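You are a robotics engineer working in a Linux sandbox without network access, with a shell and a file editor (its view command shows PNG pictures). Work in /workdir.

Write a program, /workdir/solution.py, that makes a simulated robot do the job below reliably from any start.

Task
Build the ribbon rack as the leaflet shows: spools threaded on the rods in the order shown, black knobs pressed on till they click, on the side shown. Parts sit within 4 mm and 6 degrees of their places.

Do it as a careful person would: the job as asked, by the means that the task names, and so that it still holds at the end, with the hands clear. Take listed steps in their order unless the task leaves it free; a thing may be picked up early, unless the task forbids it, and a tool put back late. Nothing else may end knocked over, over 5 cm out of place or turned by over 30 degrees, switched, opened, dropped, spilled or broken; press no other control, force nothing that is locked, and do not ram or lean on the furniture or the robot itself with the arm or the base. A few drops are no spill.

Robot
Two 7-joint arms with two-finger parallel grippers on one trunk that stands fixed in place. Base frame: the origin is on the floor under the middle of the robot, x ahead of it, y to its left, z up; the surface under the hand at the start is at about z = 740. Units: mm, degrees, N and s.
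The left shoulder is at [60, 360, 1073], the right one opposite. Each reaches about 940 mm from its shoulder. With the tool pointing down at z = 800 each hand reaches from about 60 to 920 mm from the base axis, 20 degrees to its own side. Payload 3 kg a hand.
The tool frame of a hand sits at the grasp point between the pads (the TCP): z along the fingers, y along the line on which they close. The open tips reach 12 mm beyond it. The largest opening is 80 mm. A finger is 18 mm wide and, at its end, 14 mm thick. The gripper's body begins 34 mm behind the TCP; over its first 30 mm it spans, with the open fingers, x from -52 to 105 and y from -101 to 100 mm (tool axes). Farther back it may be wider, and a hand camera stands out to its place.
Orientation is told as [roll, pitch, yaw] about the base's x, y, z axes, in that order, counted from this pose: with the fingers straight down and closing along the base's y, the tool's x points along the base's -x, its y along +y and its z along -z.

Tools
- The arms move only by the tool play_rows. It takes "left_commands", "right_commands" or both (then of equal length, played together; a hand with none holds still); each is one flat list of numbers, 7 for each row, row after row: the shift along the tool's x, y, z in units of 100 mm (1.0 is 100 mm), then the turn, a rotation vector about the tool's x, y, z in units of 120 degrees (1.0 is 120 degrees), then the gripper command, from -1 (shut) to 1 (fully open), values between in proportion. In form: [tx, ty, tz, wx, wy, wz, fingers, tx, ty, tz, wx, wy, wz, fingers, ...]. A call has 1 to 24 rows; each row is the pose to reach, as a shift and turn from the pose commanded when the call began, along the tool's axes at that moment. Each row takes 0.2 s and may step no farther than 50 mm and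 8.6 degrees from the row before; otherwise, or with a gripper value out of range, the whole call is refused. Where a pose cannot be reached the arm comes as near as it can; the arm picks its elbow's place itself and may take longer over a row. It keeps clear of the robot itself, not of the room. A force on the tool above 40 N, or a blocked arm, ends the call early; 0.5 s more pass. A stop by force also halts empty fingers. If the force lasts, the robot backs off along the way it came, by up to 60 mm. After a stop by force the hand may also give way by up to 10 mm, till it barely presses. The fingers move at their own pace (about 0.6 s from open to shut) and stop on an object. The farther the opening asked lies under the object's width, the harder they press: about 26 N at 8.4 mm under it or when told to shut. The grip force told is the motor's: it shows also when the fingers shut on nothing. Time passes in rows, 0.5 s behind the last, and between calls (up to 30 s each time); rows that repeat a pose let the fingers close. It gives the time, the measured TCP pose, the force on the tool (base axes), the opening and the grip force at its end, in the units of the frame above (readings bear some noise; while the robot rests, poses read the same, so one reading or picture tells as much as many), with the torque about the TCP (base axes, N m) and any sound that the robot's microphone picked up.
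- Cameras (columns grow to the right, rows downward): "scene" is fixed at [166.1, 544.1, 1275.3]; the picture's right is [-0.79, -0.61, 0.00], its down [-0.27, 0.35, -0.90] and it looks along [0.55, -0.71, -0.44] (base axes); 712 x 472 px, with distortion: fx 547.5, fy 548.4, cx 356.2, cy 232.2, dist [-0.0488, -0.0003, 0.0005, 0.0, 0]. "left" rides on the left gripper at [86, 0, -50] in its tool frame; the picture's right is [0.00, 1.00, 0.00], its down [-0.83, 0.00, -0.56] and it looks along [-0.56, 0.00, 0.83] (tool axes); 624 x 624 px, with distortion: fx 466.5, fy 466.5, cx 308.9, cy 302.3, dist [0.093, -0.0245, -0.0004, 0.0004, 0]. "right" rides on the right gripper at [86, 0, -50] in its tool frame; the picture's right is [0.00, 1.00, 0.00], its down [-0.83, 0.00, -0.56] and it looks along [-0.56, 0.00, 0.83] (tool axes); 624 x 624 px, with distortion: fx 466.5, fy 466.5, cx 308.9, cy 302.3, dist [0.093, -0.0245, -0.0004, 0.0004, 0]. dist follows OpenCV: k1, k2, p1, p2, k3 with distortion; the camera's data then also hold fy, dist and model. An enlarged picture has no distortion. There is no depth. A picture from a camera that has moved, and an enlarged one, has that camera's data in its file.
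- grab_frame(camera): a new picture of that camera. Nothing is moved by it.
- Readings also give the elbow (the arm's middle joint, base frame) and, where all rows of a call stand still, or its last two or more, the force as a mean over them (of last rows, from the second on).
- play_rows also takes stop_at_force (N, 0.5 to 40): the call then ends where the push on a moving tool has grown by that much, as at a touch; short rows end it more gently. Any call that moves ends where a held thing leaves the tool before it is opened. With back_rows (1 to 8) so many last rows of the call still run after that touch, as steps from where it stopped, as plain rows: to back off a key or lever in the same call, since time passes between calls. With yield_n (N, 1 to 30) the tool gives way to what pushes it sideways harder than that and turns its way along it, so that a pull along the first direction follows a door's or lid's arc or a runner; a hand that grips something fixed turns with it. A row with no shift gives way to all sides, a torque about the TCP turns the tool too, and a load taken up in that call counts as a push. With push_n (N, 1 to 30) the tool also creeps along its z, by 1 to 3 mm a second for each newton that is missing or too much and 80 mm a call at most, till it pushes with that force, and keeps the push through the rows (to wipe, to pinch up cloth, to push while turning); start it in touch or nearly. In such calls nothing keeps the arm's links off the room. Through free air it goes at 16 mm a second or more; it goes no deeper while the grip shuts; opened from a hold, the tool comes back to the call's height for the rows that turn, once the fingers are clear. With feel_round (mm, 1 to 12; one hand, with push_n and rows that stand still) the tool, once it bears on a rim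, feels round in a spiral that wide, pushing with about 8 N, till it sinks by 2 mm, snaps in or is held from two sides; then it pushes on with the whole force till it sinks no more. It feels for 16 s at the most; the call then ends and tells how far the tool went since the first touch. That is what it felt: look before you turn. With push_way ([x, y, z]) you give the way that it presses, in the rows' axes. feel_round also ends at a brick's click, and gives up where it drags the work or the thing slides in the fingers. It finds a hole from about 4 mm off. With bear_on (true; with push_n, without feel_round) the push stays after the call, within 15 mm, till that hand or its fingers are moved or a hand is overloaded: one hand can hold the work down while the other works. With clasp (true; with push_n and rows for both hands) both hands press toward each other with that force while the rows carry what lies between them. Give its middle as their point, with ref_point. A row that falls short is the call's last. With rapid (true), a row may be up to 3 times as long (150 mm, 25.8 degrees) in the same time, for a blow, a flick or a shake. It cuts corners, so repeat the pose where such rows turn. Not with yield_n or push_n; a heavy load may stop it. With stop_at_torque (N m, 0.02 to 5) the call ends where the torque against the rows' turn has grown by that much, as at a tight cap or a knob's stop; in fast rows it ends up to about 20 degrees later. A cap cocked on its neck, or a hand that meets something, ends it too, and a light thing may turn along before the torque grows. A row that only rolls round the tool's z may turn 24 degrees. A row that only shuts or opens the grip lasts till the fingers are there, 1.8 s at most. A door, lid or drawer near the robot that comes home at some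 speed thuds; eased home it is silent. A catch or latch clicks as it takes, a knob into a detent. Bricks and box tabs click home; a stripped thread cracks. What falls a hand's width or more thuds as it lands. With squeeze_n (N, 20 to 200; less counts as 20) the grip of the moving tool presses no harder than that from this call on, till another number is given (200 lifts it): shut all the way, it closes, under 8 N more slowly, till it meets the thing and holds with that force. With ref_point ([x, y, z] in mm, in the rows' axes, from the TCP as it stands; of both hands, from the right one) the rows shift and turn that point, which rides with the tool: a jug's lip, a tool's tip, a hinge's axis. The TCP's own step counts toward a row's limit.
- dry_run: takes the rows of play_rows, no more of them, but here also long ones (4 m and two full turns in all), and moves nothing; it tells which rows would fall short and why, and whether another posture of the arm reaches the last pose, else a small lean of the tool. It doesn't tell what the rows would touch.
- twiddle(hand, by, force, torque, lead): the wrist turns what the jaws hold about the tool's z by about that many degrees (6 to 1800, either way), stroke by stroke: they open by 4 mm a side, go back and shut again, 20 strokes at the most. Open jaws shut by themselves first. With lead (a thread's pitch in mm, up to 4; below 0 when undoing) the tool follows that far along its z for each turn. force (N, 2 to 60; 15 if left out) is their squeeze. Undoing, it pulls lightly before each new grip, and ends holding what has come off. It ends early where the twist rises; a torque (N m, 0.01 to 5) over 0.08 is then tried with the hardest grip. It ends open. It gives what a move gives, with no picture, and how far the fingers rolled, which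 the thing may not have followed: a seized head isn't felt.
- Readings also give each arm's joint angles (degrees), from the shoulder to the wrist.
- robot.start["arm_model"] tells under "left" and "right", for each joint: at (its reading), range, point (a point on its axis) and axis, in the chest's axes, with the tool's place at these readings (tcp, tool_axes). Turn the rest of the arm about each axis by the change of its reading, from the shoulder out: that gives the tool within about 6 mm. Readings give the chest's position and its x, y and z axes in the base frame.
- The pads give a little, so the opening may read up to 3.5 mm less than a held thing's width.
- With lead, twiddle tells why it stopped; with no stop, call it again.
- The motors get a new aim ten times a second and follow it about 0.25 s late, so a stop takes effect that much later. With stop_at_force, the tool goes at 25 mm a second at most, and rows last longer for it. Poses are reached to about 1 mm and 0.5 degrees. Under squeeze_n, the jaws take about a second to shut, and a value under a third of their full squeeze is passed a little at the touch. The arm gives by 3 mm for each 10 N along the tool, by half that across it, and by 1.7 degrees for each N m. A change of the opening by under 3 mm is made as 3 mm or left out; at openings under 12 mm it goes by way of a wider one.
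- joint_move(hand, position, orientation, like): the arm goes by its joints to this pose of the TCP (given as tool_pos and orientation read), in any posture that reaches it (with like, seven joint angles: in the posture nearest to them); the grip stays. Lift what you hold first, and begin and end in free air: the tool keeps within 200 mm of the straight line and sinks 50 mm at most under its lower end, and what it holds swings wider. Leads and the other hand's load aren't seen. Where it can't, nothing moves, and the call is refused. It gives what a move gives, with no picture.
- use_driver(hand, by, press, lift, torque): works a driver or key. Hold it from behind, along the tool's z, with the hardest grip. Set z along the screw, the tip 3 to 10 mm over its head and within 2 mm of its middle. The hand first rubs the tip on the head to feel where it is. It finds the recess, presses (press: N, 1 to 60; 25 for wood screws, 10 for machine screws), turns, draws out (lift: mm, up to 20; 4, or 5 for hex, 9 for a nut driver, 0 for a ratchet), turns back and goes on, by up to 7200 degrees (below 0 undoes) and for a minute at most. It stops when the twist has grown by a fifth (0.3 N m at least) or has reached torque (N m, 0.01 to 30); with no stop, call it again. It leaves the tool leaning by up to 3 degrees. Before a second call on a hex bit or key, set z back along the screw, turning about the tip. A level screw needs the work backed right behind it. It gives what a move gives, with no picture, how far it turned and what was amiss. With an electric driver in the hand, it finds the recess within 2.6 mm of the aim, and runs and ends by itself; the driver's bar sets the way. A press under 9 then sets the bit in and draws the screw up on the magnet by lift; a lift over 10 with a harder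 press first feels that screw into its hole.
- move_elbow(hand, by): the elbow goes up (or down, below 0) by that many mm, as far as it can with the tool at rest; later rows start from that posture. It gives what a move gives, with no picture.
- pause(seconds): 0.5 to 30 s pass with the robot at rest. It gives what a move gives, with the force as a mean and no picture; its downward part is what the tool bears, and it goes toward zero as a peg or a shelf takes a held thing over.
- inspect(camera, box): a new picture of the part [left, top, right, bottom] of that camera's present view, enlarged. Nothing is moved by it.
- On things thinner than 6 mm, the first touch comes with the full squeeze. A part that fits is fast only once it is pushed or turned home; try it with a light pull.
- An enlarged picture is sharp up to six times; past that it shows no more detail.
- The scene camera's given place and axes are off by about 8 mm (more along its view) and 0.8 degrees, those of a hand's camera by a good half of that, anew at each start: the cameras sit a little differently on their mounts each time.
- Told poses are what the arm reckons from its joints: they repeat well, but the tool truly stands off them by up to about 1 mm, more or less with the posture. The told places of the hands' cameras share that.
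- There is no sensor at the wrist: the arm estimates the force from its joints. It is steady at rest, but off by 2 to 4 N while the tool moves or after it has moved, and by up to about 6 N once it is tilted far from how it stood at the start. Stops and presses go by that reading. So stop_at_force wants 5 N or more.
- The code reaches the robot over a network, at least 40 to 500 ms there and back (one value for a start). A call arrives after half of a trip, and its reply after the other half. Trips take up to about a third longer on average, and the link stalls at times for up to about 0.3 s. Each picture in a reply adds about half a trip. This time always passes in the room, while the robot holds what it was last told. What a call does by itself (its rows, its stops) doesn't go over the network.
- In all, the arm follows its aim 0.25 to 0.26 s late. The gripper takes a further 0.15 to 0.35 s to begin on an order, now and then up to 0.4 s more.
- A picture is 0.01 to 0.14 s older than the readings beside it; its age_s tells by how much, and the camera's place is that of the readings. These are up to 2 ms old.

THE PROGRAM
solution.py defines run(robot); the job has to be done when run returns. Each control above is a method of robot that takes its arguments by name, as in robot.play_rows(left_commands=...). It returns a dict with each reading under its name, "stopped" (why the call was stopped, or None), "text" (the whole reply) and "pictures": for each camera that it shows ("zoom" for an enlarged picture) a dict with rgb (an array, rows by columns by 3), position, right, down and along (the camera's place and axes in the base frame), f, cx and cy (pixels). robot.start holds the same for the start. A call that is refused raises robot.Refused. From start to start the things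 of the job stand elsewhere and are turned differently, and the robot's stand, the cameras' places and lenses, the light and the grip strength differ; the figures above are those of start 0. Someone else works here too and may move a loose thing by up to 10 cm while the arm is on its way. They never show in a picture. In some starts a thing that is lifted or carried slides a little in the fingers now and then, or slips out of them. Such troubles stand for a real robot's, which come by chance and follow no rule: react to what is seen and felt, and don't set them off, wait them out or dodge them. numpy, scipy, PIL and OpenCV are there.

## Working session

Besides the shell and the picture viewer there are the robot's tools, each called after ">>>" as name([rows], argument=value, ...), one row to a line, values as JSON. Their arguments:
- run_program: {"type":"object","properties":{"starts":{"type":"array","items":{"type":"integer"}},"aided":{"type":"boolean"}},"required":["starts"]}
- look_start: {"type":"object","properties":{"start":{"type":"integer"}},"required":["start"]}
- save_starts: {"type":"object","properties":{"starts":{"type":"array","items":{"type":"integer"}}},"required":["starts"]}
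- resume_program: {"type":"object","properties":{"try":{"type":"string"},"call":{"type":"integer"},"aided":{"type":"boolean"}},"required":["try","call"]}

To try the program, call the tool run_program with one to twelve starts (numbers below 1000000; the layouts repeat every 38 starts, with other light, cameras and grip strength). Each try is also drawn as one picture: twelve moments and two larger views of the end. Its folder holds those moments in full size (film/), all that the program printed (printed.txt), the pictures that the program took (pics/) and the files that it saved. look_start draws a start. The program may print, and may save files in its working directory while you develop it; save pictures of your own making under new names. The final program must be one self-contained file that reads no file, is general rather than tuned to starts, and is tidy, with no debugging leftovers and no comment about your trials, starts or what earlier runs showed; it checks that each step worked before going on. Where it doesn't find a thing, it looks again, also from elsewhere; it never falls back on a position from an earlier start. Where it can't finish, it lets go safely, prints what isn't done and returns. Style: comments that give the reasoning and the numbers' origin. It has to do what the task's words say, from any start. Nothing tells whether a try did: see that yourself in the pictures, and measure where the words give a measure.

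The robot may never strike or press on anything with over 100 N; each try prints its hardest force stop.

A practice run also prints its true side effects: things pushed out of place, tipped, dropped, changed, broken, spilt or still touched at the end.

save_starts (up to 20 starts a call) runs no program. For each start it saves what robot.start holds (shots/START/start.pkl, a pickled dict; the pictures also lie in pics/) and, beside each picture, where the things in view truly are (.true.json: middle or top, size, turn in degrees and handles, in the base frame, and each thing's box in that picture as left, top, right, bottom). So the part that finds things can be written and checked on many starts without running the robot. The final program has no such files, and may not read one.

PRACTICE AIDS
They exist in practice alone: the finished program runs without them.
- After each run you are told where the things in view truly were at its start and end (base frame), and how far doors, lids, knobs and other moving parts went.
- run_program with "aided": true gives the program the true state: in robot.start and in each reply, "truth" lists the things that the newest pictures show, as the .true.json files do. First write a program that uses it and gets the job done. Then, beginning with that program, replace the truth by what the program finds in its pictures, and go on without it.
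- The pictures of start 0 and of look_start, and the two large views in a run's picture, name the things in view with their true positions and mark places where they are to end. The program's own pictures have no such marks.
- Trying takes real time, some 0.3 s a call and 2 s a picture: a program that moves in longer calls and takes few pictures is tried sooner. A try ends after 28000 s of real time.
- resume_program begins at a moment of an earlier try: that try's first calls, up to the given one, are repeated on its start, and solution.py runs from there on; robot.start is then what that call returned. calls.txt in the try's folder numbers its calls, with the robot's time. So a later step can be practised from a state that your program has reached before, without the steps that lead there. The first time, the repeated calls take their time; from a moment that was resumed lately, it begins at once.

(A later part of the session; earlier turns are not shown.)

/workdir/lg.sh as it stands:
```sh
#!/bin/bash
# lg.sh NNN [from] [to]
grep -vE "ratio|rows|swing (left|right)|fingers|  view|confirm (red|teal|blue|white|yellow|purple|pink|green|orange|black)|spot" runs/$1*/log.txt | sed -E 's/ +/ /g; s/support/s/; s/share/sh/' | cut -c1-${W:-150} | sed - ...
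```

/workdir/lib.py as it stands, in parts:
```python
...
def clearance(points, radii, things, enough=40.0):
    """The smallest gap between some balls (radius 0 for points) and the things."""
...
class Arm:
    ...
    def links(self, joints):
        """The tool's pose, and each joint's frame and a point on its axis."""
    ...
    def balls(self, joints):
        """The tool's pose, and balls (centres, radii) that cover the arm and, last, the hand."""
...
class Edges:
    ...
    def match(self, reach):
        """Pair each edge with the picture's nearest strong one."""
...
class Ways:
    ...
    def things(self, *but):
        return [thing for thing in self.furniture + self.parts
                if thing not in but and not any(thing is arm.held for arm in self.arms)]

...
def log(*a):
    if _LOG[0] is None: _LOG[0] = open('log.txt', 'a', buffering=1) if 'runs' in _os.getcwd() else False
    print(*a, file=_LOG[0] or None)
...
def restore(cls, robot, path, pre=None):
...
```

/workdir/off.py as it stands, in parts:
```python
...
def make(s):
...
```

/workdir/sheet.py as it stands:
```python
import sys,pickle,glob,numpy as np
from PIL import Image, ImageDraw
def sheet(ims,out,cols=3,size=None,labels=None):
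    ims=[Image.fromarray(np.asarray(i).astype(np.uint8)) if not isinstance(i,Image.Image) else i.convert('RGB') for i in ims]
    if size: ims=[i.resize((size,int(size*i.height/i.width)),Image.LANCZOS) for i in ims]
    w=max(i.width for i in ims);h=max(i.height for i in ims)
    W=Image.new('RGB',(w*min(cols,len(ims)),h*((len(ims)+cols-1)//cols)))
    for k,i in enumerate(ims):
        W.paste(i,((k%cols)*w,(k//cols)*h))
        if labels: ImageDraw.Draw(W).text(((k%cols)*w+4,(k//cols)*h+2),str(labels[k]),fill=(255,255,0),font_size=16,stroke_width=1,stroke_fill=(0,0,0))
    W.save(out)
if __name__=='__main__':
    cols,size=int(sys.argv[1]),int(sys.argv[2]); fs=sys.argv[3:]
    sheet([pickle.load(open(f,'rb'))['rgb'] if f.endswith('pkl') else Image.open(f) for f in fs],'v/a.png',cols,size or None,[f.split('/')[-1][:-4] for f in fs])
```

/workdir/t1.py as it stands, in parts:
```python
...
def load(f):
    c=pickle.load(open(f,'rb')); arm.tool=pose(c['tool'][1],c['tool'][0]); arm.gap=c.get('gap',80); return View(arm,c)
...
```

```bash
cd /workdir && W=170 ./lg.sh 024_start3 1 600 | sed -E 's/\[\(.*//' | awk '/CHECKPOINT 1 /{p=1} p' | cut -c1-140 | head -90; grep -h "fingers.* 0 ->" runs/024_start*/log.txt | awk '{print $2,$7}' | sort | uniq -c | sort -k2,2 -k3n | awk '{printf "%s:%s ", $2,$3}' | cut -c1-600
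```

```text
CHECKPOINT 1 call 27 t 43.8 clock 102
costs [0.0]
pick side right cost 0.0 [ 13. 0. 93. 0. 180. 0.] 34 tool z [ 0. 0. -1.] t 43.8
 confirm side s 0.84 sh 0.84 True moved [-1.6 -1. 0. -0.2 0. -0.2] at [ 794.8 -228.9 811.5]
 confirm side s 0.87 sh 0.74 True moved [-4.5 -0. -0. 0.2 -0. 0.1] at [ 790.2 -229.1 811.5]
 hold side s 0.83 sh 0.47 moved [ 0. -0.7 0. -0.06 -0. 0.1 ]
 hold side s 0.85 sh 0.47 moved [ 0. -0.03 -0. 0.04 0. -0.02]
 confirm base s 0.98 sh 0.26 True moved [-0.6 -0.7 -0.5 -0. 0. -0.1] at [769.7 -90.8 757.5]
 hold side s 0.85 sh 0.47 moved [ 0. 0.06 -0. 0.02 0. -0.05]
 confirm base s 1.0 sh 0.21 True moved [-0.3 0.3 -0.3 -0. 0. -0.1] at [769.4 -90.5 757.7]
SIDE left 0 (-2, 8, 0) 12.9
 hold side s 0.85 sh 0.47 moved [ 0. -0.04 -0. 0.05 0. 0. ]
 confirm base s 1.0 sh 0.2 True moved [ 0.1 0.5 -0.2 -0. 0. -0.1] at [769.5 -90. 757.8]
SIDE left 0 (0, -6, 0) 8.4
 hold side s 0.84 sh 0.47 moved [-0. -0.02 0. -0.02 -0. -0. ]
 confirm base s 0.99 sh 0.21 True moved [ 0.1 0.1 -0.2 -0. 0. -0.1] at [769.6 -89.9 757.8]
SIDE left 0 (0, -6, 0) 8.1
 hold side s 0.83 sh 0.47 moved [-0. -0.09 -0. 0.08 -0. 0.01]
 confirm base s 1.0 sh 0.21 True moved [ 0.2 0.4 -0.2 -0. 0. -0.1] at [769.8 -89.4 757.8]
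SIDE left 3 (0, -6, 0) 7.9
 hold side s 0.79 sh 0.47 moved [ 0. 0. -0. 0.01 0. -0.01]
 confirm base s 1.0 sh 0.21 True moved [-0.1 2.8 -0.3 -0. 0. -0.4] at [769.7 -86.6 757.7]
SIDE left -3 (0, -6, 0) 7.7
TROUBLE the side does not go into its slot
 hold side s 0.8 sh 0.47 moved [ 0. 0.09 -0. -0.16 0. 0.04]
 confirm base s 1.0 sh 0.29 True moved [ 0.3 -1.1 -0.5 -0. 0. -0. ] at [769.9 -87.8 757.5]
 hold side s 0.81 sh 0.47 moved [ 0. 0.02 -0. -0.02 0. -0.02]
 confirm base s 1.0 sh 0.21 True moved [-0.3 0.3 -0.3 -0. 0. -0. ] at [769.6 -87.5 757.7]
SIDE left 0 (0, -6, 0) 7.9
 hold side s 0.83 sh 0.47 moved [ 0. -0. -0. 0.07 0. -0.05]
 confirm base s 1.0 sh 0.21 True moved [ 0.1 0. -0.2 -0. 0. -0.1] at [769.7 -87.4 757.8]
SIDE left 0 (0, -6, 0) 8.1
 hold side s 0.83 sh 0.47 moved [-0. -0. 0. 0.01 -0. -0.01]
 confirm base s 1.0 sh 0.21 True moved [-0.1 0.2 -0.2 -0. 0. -0.1] at [769.5 -87.2 757.8]
SIDE left 0 (0, -6, 0) 7.9
 hold side s 0.83 sh 0.47 moved [0. 0.02 0. 0. 0. 0.01]
 confirm base s 1.0 sh 0.21 True moved [ 0.1 0.3 -0.2 -0. 0. -0. ] at [769.6 -86.9 757.8]
SIDE left 3 (-2, 8, 0) 13.5
 hold side s 0.85 sh 0.47 moved [ 0. 0.03 -0. 0. 0. 0.03]
 confirm base s 1.0 sh 0.21 True moved [-0.1 -0.1 -0.2 -0. 0. -0. ] at [769.5 -87. 757.8]
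SIDE left -3 (-2, 8, 0) 13.1
TROUBLE the side does not go into its slot
 hold side s 0.88 sh 0.47 moved [ 0. 0.33 -0. 0.07 0. -0.08]
 confirm side s 0.86 sh 0.89 True moved [ 3.1 -0.3 0.2 -0. 0.5 -0. ] at [ 777. -272. 811.5]
costs [0.0]
pick side right cost 0.0 [ 13. 0. 93. 0. 180. 0.] 34 tool z [-0. -0. -1.] t 230.8
 confirm side s 0.84 sh 0.86 True moved [-0.7 -0.2 0. 0. 0. 0.2] at [ 776.4 -272.2 811.5]
 confirm side s 0.88 sh 0.76 True moved [ 0.8 0.5 0. -0.3 -0. -0.4] at [ 777.2 -271.4 811.5]
 hold side s 0.84 sh 0.48 moved [ 0. -0.43 -0. -0.25 0. -0.25]
 hold side s 0.84 sh 0.48 moved [ 0. -0.29 -0. -0.11 0. 0.01]
 confirm base s 0.99 sh 0.26 True moved [ 0. -0.7 -0.6 -0. 0. -0. ] at [769.5 -87.6 757.4]
 hold side s 0.85 sh 0.48 moved [ 0. -0.01 -0. 0. 0. -0. ]
 confirm base s 0.99 sh 0.2 True moved [ 0. 0.7 -0.2 -0. 0. 0. ] at [769.5 -86.9 757.8]
SIDE left 0 (0, -6, 0) 0.3
SLIDE None [ 1.8 -0.1 0.3 -0.1 -0.3 -0.3]
 confirm base s 0.92 sh 0.81 True moved [ 0.3 0.7 -0.9 -0.1 -0. -0.1] at [748. -89.7 757.1]
 confirm side s 0.7 sh 0.88 True moved [ 0.4 0.2 -0.8 0.2 0.1 0.2] at [ 747.3 -152.7 815.5]
FIT side 1.3 0.3 [-0.5 -0.7 0.8 0.3 0. 0.3] 
CHECKPOINT 2 call 152 t 268.2 clock 620
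costs [0.69]
pick side left cost 0.7 [ 13. 0. 93. 0. 170. 0.] 34 tool z [ 0.17 0. -0.98] t 215.9
 confirm side s 0.82 sh 0.82 True moved [-1. -0.6 0. -0. 0. -0. ] at [794.5 47.2 811.5]
 confirm rail s 0.64 sh 0.74 True moved [-5.4 1.5 0. 0. -0. 0.2] at [887.1 -48.2 759. ]
 confirm side s 0.9 sh 0.85 True moved [-1.7 -0.2 -0. -0.1 -0. -0. ] at [792.8 47.1 811.5]
 hold side s 0.83 sh 0.52 moved [-0. -0.25 -0. -0.07 0. -0.14]
 hold side s 0.87 sh 0.52 moved [ 0. -0. 0. -0.11 0. -0.02]
 confirm base s 0.74 sh 0.15 True moved [-0.4 -0.3 -0.4 -0. 0.1 0.4] at [747.6 -90. 757.6]
 hold side s 0.82 sh 0.51 moved [ 0. 0.02 0. -0.04 0. -0.07]
 confirm base s 0.8 sh 0.2 True moved [ 0.6 -0.2 -0.5 -0. 0.1 -0.1] at [748.3 -90.3 757.5]
SIDE left 0 (0, -6, 0) 0.8
 confirm base s 0.81 sh 0.24 True moved [ 0.4 1.4 -0.8 -0. 0.1 -0.4] at [748.6 -88.8 757.2]
 confirm side s 0.68 sh 0.86 True moved [ 2.4 0.4 -0.3 0.2 -0. 0.1] at [749.2 -28. 815.5]
FIT side 1.6 0.4 [ 0.2 -1.3 0.7 0.1 -0.1 0.4] 
CHECKPOINT 3 call 178 t 312.8 clock 689
costs [25.41, inf]
aside rail 12 4.28
pick rail left cost 4.3 [-12. 0. 14. 0. 180. 0.] 28 tool z [-0. -0. -1.] t 312.8
 confirm rail s 0.95 sh 1.0 True moved [-0. -0.1 0.1 -0.1 -0.1 -0.3] at [800.7 99.5 759.1]
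 confirm rail s 0.98 sh 1.0 True moved [-0.5 -0.1 -0.1 -0. 0.2 -0. ] at [800.2 99.4 759. ]
 hold rail s 0.99 sh 0.62 moved [-0.02 -0.06 -0.01 0.12 0. -0.24]
 hold rail s 1.0 sh 0.62 moved [-0.03 -0.01 -0.01 0.04 0.01 0.01]
 confirm rail s 0.97 sh 1.0 True moved [-0. 0. -0.3 0.1 0.1 0.1] at [720.5 117.7 759. ]
costs [2.46, inf]
pick rail right cost 2.5 [-12. 0. 16. 0. 166. 0.] 28 tool z [ 0.24 -0. -0.97] t 272.4
 confirm rail s 1.0 sh 1.0 True moved [ 0.1 -0.1 0. -0. -0.1 -0.1] at [720.6 117.6 759. ]
 confirm rail s 1.0 sh 1.0 True moved [-0. 0.2 0. 0.1 0. 0.1] at [720.5 117.8 759. ]
 hold rail s 0.87 sh 0.71 moved [ 0. -0.09 -0.01 0.43 0. 0.35]
 hold rail s 0.86 sh 0.71 moved [ 0.01 0.02 -0. 0.12 0. 0.02]
 confirm base s 0.6 sh 0.08 True moved [-0.1 -0.7 -0.6 -0.1 -0.1 -0.1] at [748.4 -89.5 757.4]
 hold rail s 0.84 sh 0.71 moved [ 0.01 -0. -0. -0.07 -0. 0.03]
left:24.6 left:24.9 left:25.0 left:25.5 left:25.8 left:25.9 left:26.1 left:28.0 left:29.2 left:30.9 left:31.2 left:35.4 left:35.5 left:35.9 left:36.0 left:36.2 left:37.7 left:37.8 left:38.1 left:38.2 left:38.4 left:43.8 left:43.9 left:44.1 left:44.4 right:19.7 right:20.5 right:24.5 right:24.7 right:24.9 right:25.0 right:25.2 right:25.3 right:25.4 right:25.8 right:25.9 right:26.0 right:26.2 right:26.4 right:30.6 right:31.4 right:31.6 right:34.2 right:35.8 right:36.0 right:36.1 right:36.2 right:36.3 right:36.5 right:37.6 right:37.7 right:37.8 right:38.0 right:38.1 right:43.5 right:43.6 right:43.
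```

```bash
cd /workdir && for s in 0 5 6; do echo == $s; grep -B7 "slipped out" runs/024_start$s/log.txt | grep -E "swing|rows|slipped|hold" | sed -E 's/ +/ /g' | cut -c1-260; done; for s in 0 2 3 5 6 7; do grep "fingers.* 0 ->" runs/024_start$s/log.txt | awk '{printf "%s%s/%s ", substr($2,1,1),$5,$7}' | cut -c1-200; echo; done
```

```text
== 0
 rows right [619. -33.2 918.6] err [-0.3 -0. 0.2 -0. 0.3 0.1] F [-1.6 2.6 3.5] gap 38.1 [ 7 45 14 83 39 85 -130] {'stop_at_force': 10.0} 
 rows right [618.7 -33.7 954. ] err [-0.4 0.4 0.1 -0.1 0.1 0.1] F [-0.8 1. 0.9] gap 22.8 [ 6 42 15 82 39 87 -129] 
 hold loaded rod support 0.79 share 0.6 moved [-0.14 -0.55 0.23 -0. 0.3 0.03]
 swing right [ 717.8 -133.6 924.8] err [ 74.4 -59.3 52.2 27.3 -27.8 -91.4] gap 0.0 [ 31 34 -14 93 9 53 9] dq 60.3 t 632.5 {'stopped': 'stopped (right hand): the held thing left the tool; the commanded pose is now the measured one', 'stopped (right hand)': 'the
TROUBLE the loaded rod has slipped out of the right hand
== 5
 rows right [ 634.1 -317. 803.3] err [-0.4 -0.4 0.2 -0. 0. 0. ] F [ 1.7 0.2 -3.2] gap 73.7 [ 2 30 2 121 -2 29 6] {'stop_at_force': 10.0} 
 rows right [ 633.7 -316.6 764. ] err [ 0. 0.1 -0.5 0. 0.1 -0.3] F [ 2.1 2. -2.4] gap 73.7 [ 2 35 2 120 -2 25 7] {'stop_at_force': 10.0} 
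 rows right [ 633.2 -316.6 799.2] err [ 0.4 -0. -0.2 0. 0. 0. ] F [ 2.4 0.8 -3.8] gap 44.9 [ 2 30 2 121 -2 29 8] {'stopped': 'stopped in row 3 (right hand): the held thing left the tool; the commanded pose is now the measured one'}
TROUBLE the yellow has slipped out of the right hand
== 6
 rows right [ 764.3 -330.1 763.5] err [-0. -0.1 -0. 0.1 0.1 0. ] F [-1.9 -0.6 -0.5] gap 73.4 [ 2 52 1 86 -1 42 -15] {'stop_at_force': 10.0} 
 rows right [ 764.3 -330.2 798.5] err [ 0. -0. -0.1 0. 0. 0. ] F [-0.4 -0.6 -0.1] gap 54.5 [ 2 48 1 88 -1 44 -15] 
 hold white support 0.97 share 0.87 moved [-0.23 0.67 0.18 0.07 -0.19 0. ]
 swing right [ 754.8 -226.9 855.3] err [ -76.8 -126.9 82.6 -0.8 0.4 -18.3] gap 15.1 [11 43 0 88 1 49 5] dq 31.5 t 451.7 {'stopped': 'stopped (right hand): the held thing left the tool; the commanded pose is now the measured one', 'stopped (right hand)': 'the h
TROUBLE the white has slipped out of the right hand
 rows right [ 589.1 -313.5 763.5] err [-0.3 0.2 -0. -0. 0.3 0.1] F [-2.1 0.3 2.6] gap 74.2 [ 27 33 -19 128 27 23 15] {'stop_at_force': 10.0} 
 rows right [ 588.9 -313.4 798.9] err [ 0.1 0. -0.2 0.1 -0. 0. ] F [-3.1 1.1 0.7] gap 56.0 [ 30 28 -22 129 24 26 17] 
 hold teal support 0.91 share 0.87 moved [-0.29 0.93 0.03 0.49 -0.02 0. ]
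 swing right [ 592.9 -274. 828.4] err [ 56.7 -67. 93.6 1.3 -1. 55.6] gap 2.0 [ 28 24 -18 128 18 31 5] dq 40.2 t 999.1 {'stopped': 'stopped (right hand): the held thing left the tool; the commanded pose is now the measured one', 'stopped (right hand)': 'the hel
TROUBLE the teal has slipped out of the right hand
r22.8/26.4 r11.9/25.9 r11.9/25.9 r11.9/26.2 l11.9/25.9 l55.4/26.1 r55.4/25.8 r54.1/26.2 r55.4/26.4 l54.4/25.8 r22.4/25.8 r22.8/25.8 r0.0/20.5 r22.8/26.0 

r11.8/37.8 l11.8/38.4 r11.5/38.1 l11.8/37.8 l54.0/37.8 r55.9/38.0 l55.5/37.7 r54.8/37.7 l54.4/38.2 l22.6/38.1 l0.0/29.2 r22.6/38.1 r22.6/38.0 r22.6/37.6 

r11.8/30.6 r11.8/31.4 l11.8/31.2 l11.5/30.9 r11.5/31.6 

r22.6/24.5 r12.1/25.2 l12.1/25.0 r11.7/24.7 l11.7/25.0 l53.8/25.0 r55.4/24.9 l54.6/24.9 r55.4/25.2 l54.6/25.5 r22.6/24.9 r0.0/19.7 r22.6/25.9 r55.0/25.4 l54.6/24.6 r55.0/24.9 r55.0/25.3 r53.8/25.0 r54

r11.9/43.9 l11.9/44.1 r11.6/43.7 l11.0/44.4 l11.9/43.9 l55.1/43.9 r55.4/43.9 l54.8/44.1 r54.5/44.3 r54.2/44.8 l54.2/43.8 r22.6/43.8 r0.0/34.2 r22.6/44.1 r54.5/43.9 r53.9/43.6 r54.2/43.5 l56.0/43.9 r56

r11.9/36.2 l11.9/35.5 l11.9/36.2 r11.9/36.3 l54.1/36.2 r55.4/36.3 l55.4/36.0 r54.7/35.8 l55.1/35.4 l54.7/36.0 l22.4/35.9 l0.0/28.0 r22.4/36.5 r22.4/36.1 r22.8/36.2 r22.8/36.0 
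```

```bash
cd /workdir && cat vs.py; sed -n '/CHECKPOINT 10 /,/CHECKPOINT 11 /p' runs/024_start0/log.txt | grep -vE "ratio|swing|spot" | sed -E 's/ +/ /g; s/\[ ?-?[0-9]+( +-?[0-9]+){6}\]//' | cut -c1-150 | head -48
```

```text
import sys,glob
from lib import *
from sheet import sheet
cols,size=int(sys.argv[1]),int(sys.argv[2]); fs=sys.argv[3:]
sheet([load_view(f).raw['rgb'] for f in fs],'v/a.png',cols,size,[f[-22:-4] for f in fs])
CHECKPOINT 10 call 230 t 444.6 clock 663
costs [0.81, inf]
pick knob right cost 0.8 [ 0. 4. 6. 47. -47. 81.] 40 tool z [ 0.01 -0.46 -0.89] t 416.6
 fingers right 40 -> 40.5 grip 0.1 F [1.7 2. 1.4] 
 view v066 call 236 seen-aim [-0.47 0.06 0.37] [-0.03 0.07 -0.02]
 confirm knob support 0.91 share 1.0 True moved [ 0.2 -0. -1.1 0. -0.8 0. ] at [ 744.7 -399.5 760.7]
 rows right [ 744.3 -371. 800.9] err [ 0.2 0.4 -0.3 0. -0. -0.2] F [ 0.1 -0.4 1.4] gap 40.5  {'stop_at_force': 10.0} 
 view v067 call 238 seen-aim [-0.21 -0.26 0.29] [-0.04 0.06 0.24]
 confirm knob support 0.91 share 1.0 True moved [ 0.5 0. 0.3 0. -0.2 0. ] at [ 745.1 -399.9 760.7]
 rows right [ 749.4 -388.8 773.1] err [ 2.8 -4.3 -7.6 0.6 -0.1 0.5] F [-0.7 -1.1 0.7] gap 40.5  {'stop_at_force': 10.0} {'the right forearm leant on s
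 fingers right 0 -> 22.4 grip 25.8 F [-0.6 -1. -0.1] {'the right forearm leant on something, up to 30 N': ''}
 rows right [ 748.3 -388.6 808. ] err [ 0.1 0.6 -0.3 -0.3 -0.2 -0.3] F [ 0.4 -1.1 -0.7] gap 22.4  {'the right forearm leant on something, up to 27 N':
 view v068 call 242 seen-aim [-0.82 -0.01 0.29] [-0.26 0.06 0.13]
 hold knob support 0.2 share 0.83 moved [-0.37 -1.05 0.77 0.19 -0.17 -0.1 ]
 hold knob support 0.22 share 0.79 moved [ 3.91 -0.74 -1.63 0.04 -5.53 0.47]
 view v069 call 246 seen-aim [ 0.93 -0.69 -0.47] [-0.11 0.23 0.05]
 hold knob support 0.34 share 0.82 moved [-0.33 -0.67 -1.89 0.16 0.86 -0.16]
 hold knob support 0.39 share 0.81 moved [-1.54 -0.56 -2.02 0.49 6.28 -0.53]
 confirm rod support 0.76 share 0.14 True moved [ 0.8 0.1 0.6 0. 0.1 -0. ] at [616. -30.6 822.4]
 rows right [626.9 -36.1 927.1] err [-0.2 0.3 0.2 -0.1 0. 0.1] F [-1.9 0.8 3. ] gap 22.4  
 rows right [627. -35.8 923.1] err [-11.5 0. -6.2 -0.1 0. 0.1] F [-0.8 1.4 5.8] gap 22.4  {'stop_at_force': 7} {'stopped': 'stopped in row 3 (right ha
ONTO knob (0, 0) 11.1
 rows right [626.9 -35.8 936.9] err [ 0.1 0.1 0.1 -0. -0. 0. ] F [-1.7 0.1 2.4] gap 22.4  
 view v070 call 250 seen-aim [ 0.54 -0.45 -0.09] [ 0. 0.06 -0.02]
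 hold knob support 0.36 share 0.82 moved [-1.73 -0.74 -0.7 0.19 1.94 -0.19]
 hold knob support 0.34 share 0.81 moved [ 5.32 -0.54 -1.74 0.16 -9.45 0.16]
 confirm rod support 0.8 share 0.11 True moved [-1.1 0.5 -0.1 -0. -0.1 0. ] at [614.9 -30.1 822.3]
 rows right [627. -36.1 927.4] err [-0.4 0.2 -0. 0.1 0.1 -0.3] F [-1.7 1.4 4.7] gap 22.4  
 rows right [627.7 -36.6 923.2] err [-11. 0.1 -7.2 0.1 0. -0.3] F [-1.1 1.9 4.8] gap 22.4  {'stop_at_force': 7} {'stopped': 'stopped in row 4 (right h
ONTO knob (0, 0) 11.1
 rows right [627.6 -36.3 936.2] err [ 0.6 -0.1 0.7 -0. 0.1 0. ] F [0.1 0.1 0.9] gap 22.4  
 rows right [629.2 -35.8 926.5] err [ 0.2 0.2 0.8 -0.2 -0. 0.2] F [0.1 0.6 2.3] gap 22.4  
 rows right [629.5 -35.5 923.1] err [-11.6 -0.2 -6. -0.1 0. 0.1] F [0. 0.7 2.6] gap 22.4  {'stop_at_force': 7} {'stopped': 'stopped in row 4 (right ha
ONTO knob (2.5, 0) 11.0
 rows right [630.3 -36.1 937.3] err [ 0.3 -0.2 -1. 0. 0. 0. ] F [-2.1 1.1 1.2] gap 22.4  
 rows right [625.2 -36.5 927. ] err [ 0.4 -0. -0.5 -0.2 0. 0.1] F [-0.7 0.7 4. ] gap 22.4  
 rows right [625.9 -36.2 923. ] err [-10.8 -0.7 -7.2 0.1 -0.2 0.2] F [0.1 2.5 3.1] gap 22.4  {'stop_at_force': 7} {'stopped': 'stopped in row 4 (right
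ONTO knob (-2.5, 0) 11.0
 rows right [624.8 -37.3 936.7] err [0.3 1.6 0.1 0. 0. 0. ] F [0.5 2.2 1.5] gap 22.4  
 rows right [626. -34. 926.7] err [0. 1.2 0.7 0.1 0.4 0.2] F [-1.3 0.8 4.7] gap 22.4  
 rows right [626.8 -33.6 923.1] err [-11.4 0.4 -6.3 0.2 0.3 0.2] F [-0.6 0.8 3.9] gap 22.4  {'stop_at_force': 7} {'stopped': 'stopped in row 4 (right 
ONTO knob (0, 2.5) 11.0
 rows right [626.6 -34.3 936.4] err [ 0.8 0.6 0. -0.1 0. -0. ] F [0.9 1.5 1.3] gap 22.4  
 rows right [627.1 -38.8 926.6] err [ 0.4 0.3 0.2 -0.2 -0.1 -0.1] F [-1.5 -0.1 2.2] gap 22.4  
 rows right [627.4 -39.1 923. ] err [-11. 0.3 -6.9 -0.3 -0.2 -0.1] F [0.4 0.3 4.2] gap 22.4  {'stop_at_force': 7} {'stopped': 'stopped in row 4 (right
ONTO knob (0, -2.5) 11.0
 rows right [627.5 -39.1 937.1] err [-0. -0.1 -0.1 -0. 0.1 0.1] F [0. 1.8 2.6] gap 22.4  
TROUBLE the knob does not go on the rod
```

```bash
cd /workdir && grep -h "leant" runs/0*/log.txt | sed -E 's/ +/ /g' | cut -c1-260 | head; grep -c leant runs/024*/log.txt; cat > t4.py <<'E'
from lib import *
import re
w=restore(Builder,None,'runs/024_start0/state_10.pkl')
arm=w.arms[1]
L=[l for l in open('runs/024_start0/log.txt') if 'leant' in l and 'rows' in l]
for l in L[:2]:
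    q=np.array(re.findall(r'\[([^\]]*)\]',l)[3].split(),float); print(q)
    tool,c,r=arm.balls(q)
    for ci,ri in zip(c,r):
        g=sorted((round(float(clearance(ci[None],ri,[t],200))),t.name) for t in w.things())[:2]
        print(ci.round(),ri,g)
    print(arm.links(q)[2][3:5].round())
E
python3 t4.py
```

```text
 rows left [786.8 164. 990.1] err [ 1. 1.9 5.4 -0.4 0.3 0.1] F [ 0.5 -0.8 0.3] gap 11.1 [ 2 44 18 68 -7 70 52] {'stop_at_force': 20.0} {'the left wrist leant on something, up to 25 N': ''}
 rows left [785.1 163.4 989.8] err [-0.1 2.4 25.3 -0.4 0.5 -0. ] F [ 0.3 -1. -0.1] gap 11.1 [ 2 44 18 67 -7 70 52] {'stop_at_force': 20.0} {'stopped': 'stopped in row 2 (left hand): the arm was blocked (hand on something outside); the commanded pose is now the
 rows left [781.9 163.7 989.7] err [ 0.4 3.8 25. -0.5 0.6 0.1] F [ 0.8 -0.6 -0.6] gap 11.1 [ 2 44 18 67 -6 71 52] {'stop_at_force': 20.0} {'stopped': 'stopped in row 2 (left hand): the arm was blocked (hand on something outside); the commanded pose is now the 
 fingers right 40 -> 39.8 grip 0.0 F [ 0.6 -0.4 0.9] {'the right forearm leant on something, up to 7 N': ''}
 rows right [ 746.5 -357.6 834.8] err [-0.4 0.5 0.3 -0. -0. -0.2] F [ 0.7 -2.4 -1.4] gap 39.8 [ 5 43 0 91 -32 53 -64] {'the right forearm leant on something, up to 7 N': ''}
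 rows right [ 749.4 -388.8 773.1] err [ 2.8 -4.3 -7.6 0.6 -0.1 0.5] F [-0.7 -1.1 0.7] gap 40.5 [ 5 51 -3 88 -34 48 -61] {'stop_at_force': 10.0} {'the right forearm leant on something, up to 29 N': ''}
 fingers right 0 -> 22.4 grip 25.8 F [-0.6 -1. -0.1] {'the right forearm leant on something, up to 30 N': ''}
 rows right [ 748.3 -388.6 808. ] err [ 0.1 0.6 -0.3 -0.3 -0.2 -0.3] F [ 0.4 -1.1 -0.7] gap 22.4 [ 5 46 -3 90 -34 50 -63] {'the right forearm leant on something, up to 27 N': ''}
runs/024_start0/log.txt:5
runs/024_start2/log.txt:0
runs/024_start3/log.txt:0
runs/024_start5/log.txt:0
runs/024_start6/log.txt:0
runs/024_start7/log.txt:0
[  5.  43.   0.  91. -32.  53. -64.]
[ 335. -336. 1248.] 80 [(200, 'base'), (200, 'bench')]
[ 434. -327. 1265.] 65 [(200, 'base'), (200, 'bench')]
[ 492. -322. 1209.] 62 [(200, 'base'), (200, 'bench')]
[ 547. -335. 1173.] 62 [(188, 'room'), (200, 'base')]
[ 610. -367. 1148.] 52 [(135, 'room'), (200, 'base')]
[ 657. -372. 1111.] 52 [(101, 'room'), (181, 'rail')]
[ 700. -368. 1069.] 55 [(134, 'rail'), (140, 'room')]
[ 667. -307. 1040.] 60 [(93, 'rod'), (102, 'rail')]
[ 746. -300.  963.] 50 [(32, 'rail'), (50, 'side')]
[ 746. -283.  999.] 50 [(68, 'rail'), (80, 'side')]
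[ 746. -266. 1036.] 54 [(101, 'rail'), (104, 'side')]
[ 746. -256. 1058.] 50 [(127, 'rail'), (131, 'side')]
[ 811. -302.  959.] 32 [(53, 'rail'), (63, 'side')]
[ 806. -326.  909.] 65 [(27, 'room'), (43, 'rail')]
[ 686. -326.  909.] 65 [(32, 'rod'), (41, 'rail')]
[ 746. -326.  909.] 65 [(41, 'rail'), (42, 'rail')]
[ 746. -403.  934.] 40 [(112, 'room'), (118, 'knob')]
[ 746. -356.  845.] 65 [(7, 'knob'), (11, 'yellow')]
[[ 335. -336. 1248.]
 [ 667. -307. 1040.]]
[  5.  51.  -3.  88. -34.  48. -61.]
[ 357. -338. 1208.] 80 [(200, 'base'), (200, 'bench')]
[ 458. -333. 1216.] 65 [(200, 'base'), (200, 'bench')]
[ 510. -332. 1156.] 62 [(200, 'base'), (200, 'bench')]
[ 562. -348. 1116.] 62 [(170, 'rod'), (172, 'room')]
[ 622. -383. 1089.] 52 [(123, 'room'), (160, 'rail')]
[ 666. -390. 1048.] 52 [(119, 'rail'), (137, 'side')]
[ 706. -390. 1003.] 55 [(116, 'rail'), (127, 'side')]
[ 671. -331.  972.] 60 [(62, 'rod'), (62, 'side')]
[ 749. -325.  894.] 50 [(55, 'rail'), (56, 'rail')]
[ 749. -307.  930.] 50 [(38, 'rail'), (49, 'side')]
[ 749. -289.  965.] 54 [(30, 'rail'), (49, 'side')]
[ 749. -277.  988.] 50 [(57, 'rail'), (70, 'side')]
[ 814. -328.  890.] 32 [(53, 'room'), (79, 'rail')]
[ 809. -353.  841.] 65 [(7, 'teal'), (15, 'stand')]
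[ 689. -351.  840.] 65 [(6, 'yellow'), (14, 'stand')]
[ 749. -352.  841.] 65 [(5, 'knob'), (7, 'yellow')]
[ 747. -428.  868.] 40 [(55, 'knob'), (59, 'red')]
[ 749. -384.  778.] 65 [(-58, 'knob'), (-36, 'mat')]
[[ 357. -338. 1208.]
 [ 671. -331.  972.]]
```

```bash
cd /workdir && grep -n -B3 -A1 "leant" runs/024_start0/log.txt | sed -E 's/ +/ /g' | cut -c1-210 | tail -22; ls runs/024_start0/film | head -20
```

```text
345- hold knob support 0.97 share 0.77 moved [-0.04 -0.06 0.01 -0.04 0.15 0.09]
346- rows right [ 747.2 -388.7 778.6] err [-0.2 -0.1 -0.6 -0. 0.1 0. ] F [ 1. -0.9 1.7] gap 22.8 [ 4 49 -2 90 -33 47 -64] {'stop_at_force': 10.0} 
347- rows right [ 747.1 -388.5 767.4] err [-0.3 -0. -1. 0. 0.1 0.1] F [ 2.1 -0.1 3.7] gap 22.8 [ 4 51 -2 89 -34 47 -63] {'stop_at_force': 10.0} 
348: fingers right 40 -> 39.8 grip 0.0 F [ 0.6 -0.4 0.9] {'the right forearm leant on something, up to 7 N': ''}
349: rows right [ 746.5 -357.6 834.8] err [-0.4 0.5 0.3 -0. -0. -0.2] F [ 0.7 -2.4 -1.4] gap 39.8 [ 5 43 0 91 -32 53 -64] {'the right forearm leant on something, up to 7 N': ''}
350- view v016 call 45 seen-aim [-0.17 0.02 -0.46] [0. 0.16 0.07]
--
686- rows right [ 744.3 -371. 800.9] err [ 0.2 0.4 -0.3 0. -0. -0.2] F [ 0.1 -0.4 1.4] gap 40.5 [ 6 47 -3 90 -34 51 -62] {'stop_at_force': 10.0} 
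687- view v067 call 238 seen-aim [-0.21 -0.26 0.29] [-0.04 0.06 0.24]
688- confirm knob support 0.91 share 1.0 True moved [ 0.5 0. 0.3 0. -0.2 0. ] at [ 745.1 -399.9 760.7]
689: rows right [ 749.4 -388.8 773.1] err [ 2.8 -4.3 -7.6 0.6 -0.1 0.5] F [-0.7 -1.1 0.7] gap 40.5 [ 5 51 -3 88 -34 48 -61] {'stop_at_force': 10.0} {'the right forearm leant on something, up to 29 N': ''}
690: fingers right 0 -> 22.4 grip 25.8 F [-0.6 -1. -0.1] {'the right forearm leant on something, up to 30 N': ''}
691: rows right [ 748.3 -388.6 808. ] err [ 0.1 0.6 -0.3 -0.3 -0.2 -0.3] F [ 0.4 -1.1 -0.7] gap 22.4 [ 5 46 -3 90 -34 50 -63] {'the right forearm leant on something, up to 27 N': ''}
692- view v068 call 242 seen-aim [-0.82 -0.01 0.29] [-0.26 0.06 0.13]
00_0s.png
01_28s.png
02_69s.png
03_105s.png
04_131s.png
05_168s.png
06_210s.png
07_262s.png
08_329s.png
09_461s.png
10_568s.png
11_703s.png
```

View /workdir/runs/024_start0/film.png

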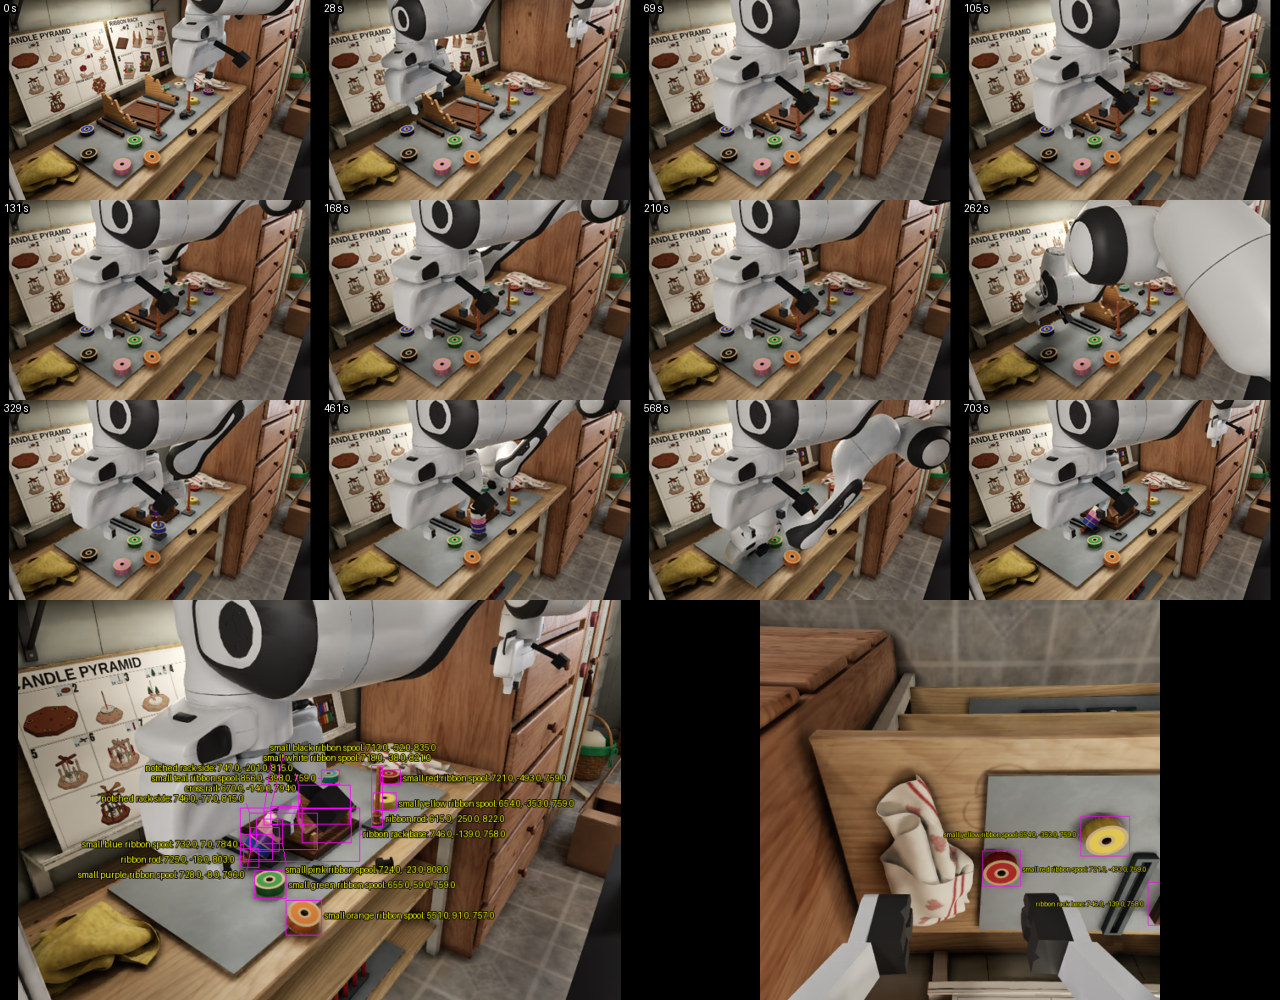

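```bash
cd /workdir && head -c 600 runs/024_start0/calls.txt; grep -E "swing (right|left)" runs/024_start0/log.txt | sed -E 's/ +/ /g; s/err \[[^]]*\]//' | awk '{t=$NF} (t>555&&t<575)||(t>320&&t<335)||(t>452&&t<466)||(t>255&&t<268)' ; cat start0/pics/000_scene.json | head -c 700; python3 -c "
from PIL import Image; print(Image.open('/workdir/runs/024_start0/film/10_568s.png').size)"; grep -nE "^ *(9[0-9]|[0-9]+)" runs/024_start0/calls.txt | awk -F'[ ]+' '{print}' | grep -E " (56[5-9]|570)\.[0-9]" | cut -c1-150
```

```text
1 1.8 s joint_move
2 4.4 s joint_move
3 4.9 s inspect
4 8.0 s joint_move
5 10.0 s joint_move
6 10.4 s inspect
7 13.2 s joint_move
8 13.6 s inspect
9 16.1 s joint_move
10 16.5 s inspect
11 20.5 s joint_move
12 20.9 s inspect
13 23.4 s joint_move
14 23.8 s inspect
15 28.0 s joint_move
16 30.0 s joint_move
17 32.4 s joint_move
18 34.3 s joint_move
19 34.7 s inspect
20 36.7 s joint_move
21 37.2 s inspect
22 40.4 s joint_move
23 40.8 s inspect
24 44.8 s joint_move
25 45.2 s inspect
26 47.5 s joint_move
27 47.9 s inspect
28 68.6 s play_rows
29 70.6 s joint_move
30 71.0 s inspect
31 73.8 s play_rows
 swing left [730.6 -29. 939.9]  gap 73.8 [37 42 -7 81 -4 43 35] dq 1.3 t 260.3 
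 swing left [827.8 117.6 835.2]  gap 73.8 [23 55 -6 76 -5 28 24] dq 0.5 t 261.9 
 swing right [615.6 -31.8 954.3]  gap 55.4 [ 30 24 1 104 -1 53 61] dq 0.5 t 321.7 
 swing right [ 621.1 -499.7 963.3]  gap 40.5 [-11 14 0 117 -16 53 -45] dq 0.4 t 455.8 
 swing right [ 745. -355.6 831.7]  gap 40.5 [ 7 44 -2 91 -33 53 -63] dq 0.4 t 457.7 
 swing right [648.4 153.7 831.5]  gap 39.4 [ 48 52 -7 82 -29 30 -112] dq 1.1 t 559.8 
 swing right [683.9 151.6 861.4]  gap 22.8 [ 44 53 -3 74 -28 35 -117] dq 0.5 t 571.7 
 swing right [625.4 16.4 969.7]  gap 22.8 [ 26 26 4 100 24 51 -118] dq 0.2 t 574.0 
{"position": [166.1, 544.1, 1275.3], "right": [-0.7913, -0.6115, 0.0], "down": [-0.2679, 0.3467, -0.8989], "along": [0.5497, -0.7113, -0.4381], "f": 547.5, "cx": 356.2, "cy": 232.2, "fy": 548.4, "dist": [-0.0488, -0.0003, 0.0005, 0.0, 0], "model": "radial", "age_s": 0.103}(640, 400)
304:304 566.2 s play_rows
305:305 567.6 s play_rows
306:306 569.2 s play_rows
307:307 569.6 s inspect
```

```bash
cd /workdir && sed -n '/648.4 *153.7 *831.5/,/683.9 *151.6/p' runs/024_start0/log.txt | grep -E "rows|swing" | sed -E 's/ +/ /g; s/err \[[^]]*\]//' | cut -c1-110; cat > t4.py <<'E'
from lib import *
import json,sys
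from PIL import Image,ImageDraw
w=restore(Builder,None,'runs/024_start0/state_10.pkl')
c=json.load(open('start0/pics/000_scene.json'))
R=np.array([c['right'],c['down'],c['along']]); p=np.array(c['position'])
def draw_on(f,qs,out):
    im=Image.open(f).convert('RGB'); W,H=im.size
    a=np.asarray(im); cols=np.flatnonzero(a.max((0,2))>12); im=im.crop((cols[0],0,cols[-1]+1,H)).resize((712*2,472*2),Image.BICUBIC); d=ImageDraw.Draw(im)
    for arm,q in qs:
        _,C,r=arm.balls(np.array(q,float))
        for k,(ci,ri) in enumerate(zip(C[:-5],r)):
            l=R@(ci-p); u=(l[:2]/l[2]*c['f']+[c['cx'],c['cy']])*2; s=ri/l[2]*c['f']*2
            d.ellipse([u[0]-s,u[1]-s,u[0]+s,u[1]+s],outline=(0,255,0) if not 4<=k<=6 else (255,0,255),width=2)
    return im
a=draw_on('runs/024_start0/film/10_568s.png',[(w.arms[1],[47,56,-6,80,-29,28,-113])],0)
a.resize((1068,708)).save('v/a.png')
E
python3 t4.py
```

```text
 swing right [648.4 153.7 831.5]  gap 39.4 [ 48 52 -7 82 -29 30 -112] dq 1.1 t 559.8 
 rows right [664.6 153.2 800.2]  F [-1.7 -1.1 0.1] gap 39.4 [ 46 58 -6 76 -28 29 -113] {'stop_at_force': 10.0}
 rows right [683.2 152.9 765.2]  F [-0.8 -1.1 1. ] gap 39.4 [ 45 65 -6 68 -28 30 -114] {'stop_at_force': 10.0}
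 rows right [682.6 152.2 800. ]  F [ 0.1 -1.1 0.2] gap 22.8 [ 44 60 -5 71 -28 31 -115] 
 swing right [683.9 151.6 861.4]  gap 22.8 [ 44 53 -3 74 -28 35 -117] dq 0.5 t 571.7 
```

View /workdir/v/a.png

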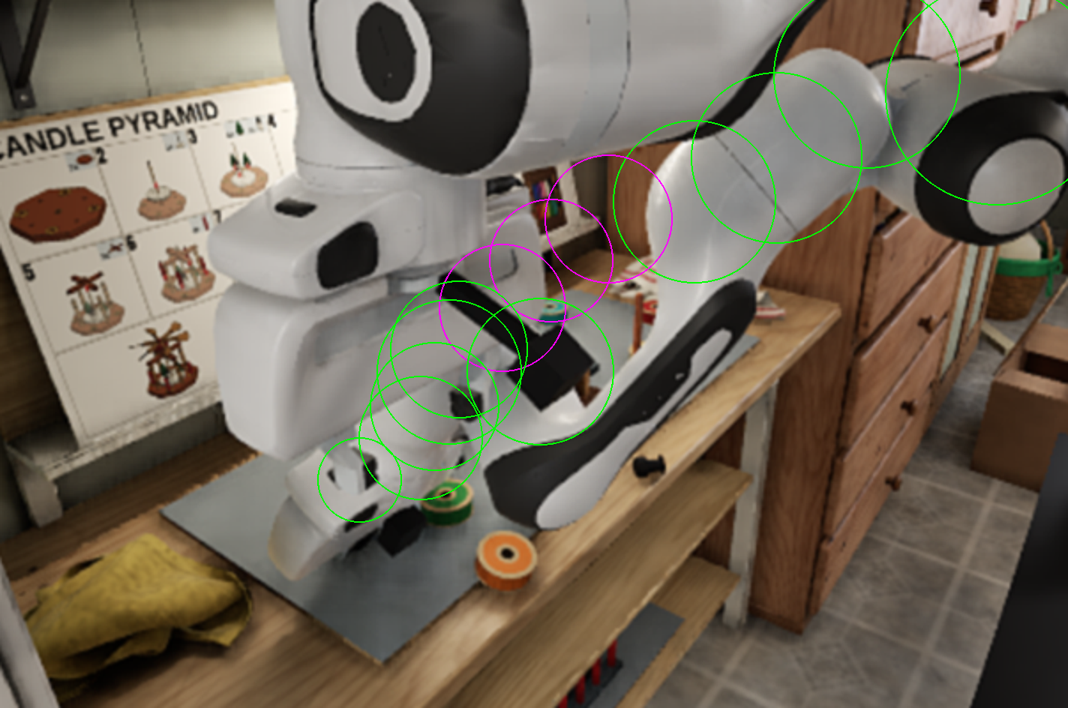

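```bash
cd /workdir && cat > t4.py <<'E'
from lib import *
import json,sys,pickle,off,re,glob
from PIL import Image,ImageDraw
from sheet import sheet
def over(run,s,f):
    c=json.load(open(f'shots/{s}/pics/000_scene.json')); w=off.make(s)
    R=np.array([c['right'],c['down'],c['along']]); p=np.array(c['position'])
    t=int(re.findall(r'_(\d+)s',f)[0])
    calls=[l.split() for l in open(run+'/calls.txt')]
    qs={}
    last=None
    for l in open(run+'/log.txt'):
        m=re.match(r'\s+(swing|rows) (left|right)',l)
        if m:
            q=np.array([x for x in re.findall(r'\[([^\]]*)\]',l) if len(x.split())==7][0].split(),float)
            tt=re.findall(r' t ([\d.]+)',l)
            if tt and float(tt[0])>t: break
            qs[m[2]]=q
    im=Image.open(f).convert('RGB'); W,H=im.size
    a=np.asarray(im); cols=np.flatnonzero(a.max((0,2))>12); im=im.crop((cols[0],0,cols[-1]+1,H)).resize((712,472),Image.BICUBIC); d=ImageDraw.Draw(im)
    for arm in w.arms:
        if arm.side not in qs: continue
        _,C,r=arm.balls(qs[arm.side])
        for k,(ci,ri) in enumerate(zip(C[:-5],r)):
            l=R@(ci-p); u=(l[:2]/l[2]*c['f']+[c['cx'],c['cy']]); z=ri/l[2]*c['f']
            if l[2]>100: d.ellipse([u[0]-z,u[1]-z,u[0]+z,u[1]+z],outline=(0,255,0) if not 4<=k<=6 else (255,0,255),width=1)
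    return np.asarray(im)
if __name__=='__main__':
    fs=[]
    for s,ks in ((5,(5,6,7,9)),(6,(4,5)),):
        run=f'runs/024_start{s}'
        fs+=[over(run,s,sorted(glob.glob(run+'/film/*'))[k]) for k in ks]
    Image.fromarray(np.vstack([np.hstack(fs[i:i+2]) for i in range(0,len(fs),2)])).save('v/a.png')
E
python3 t4.py
```

```text
(no output)
```

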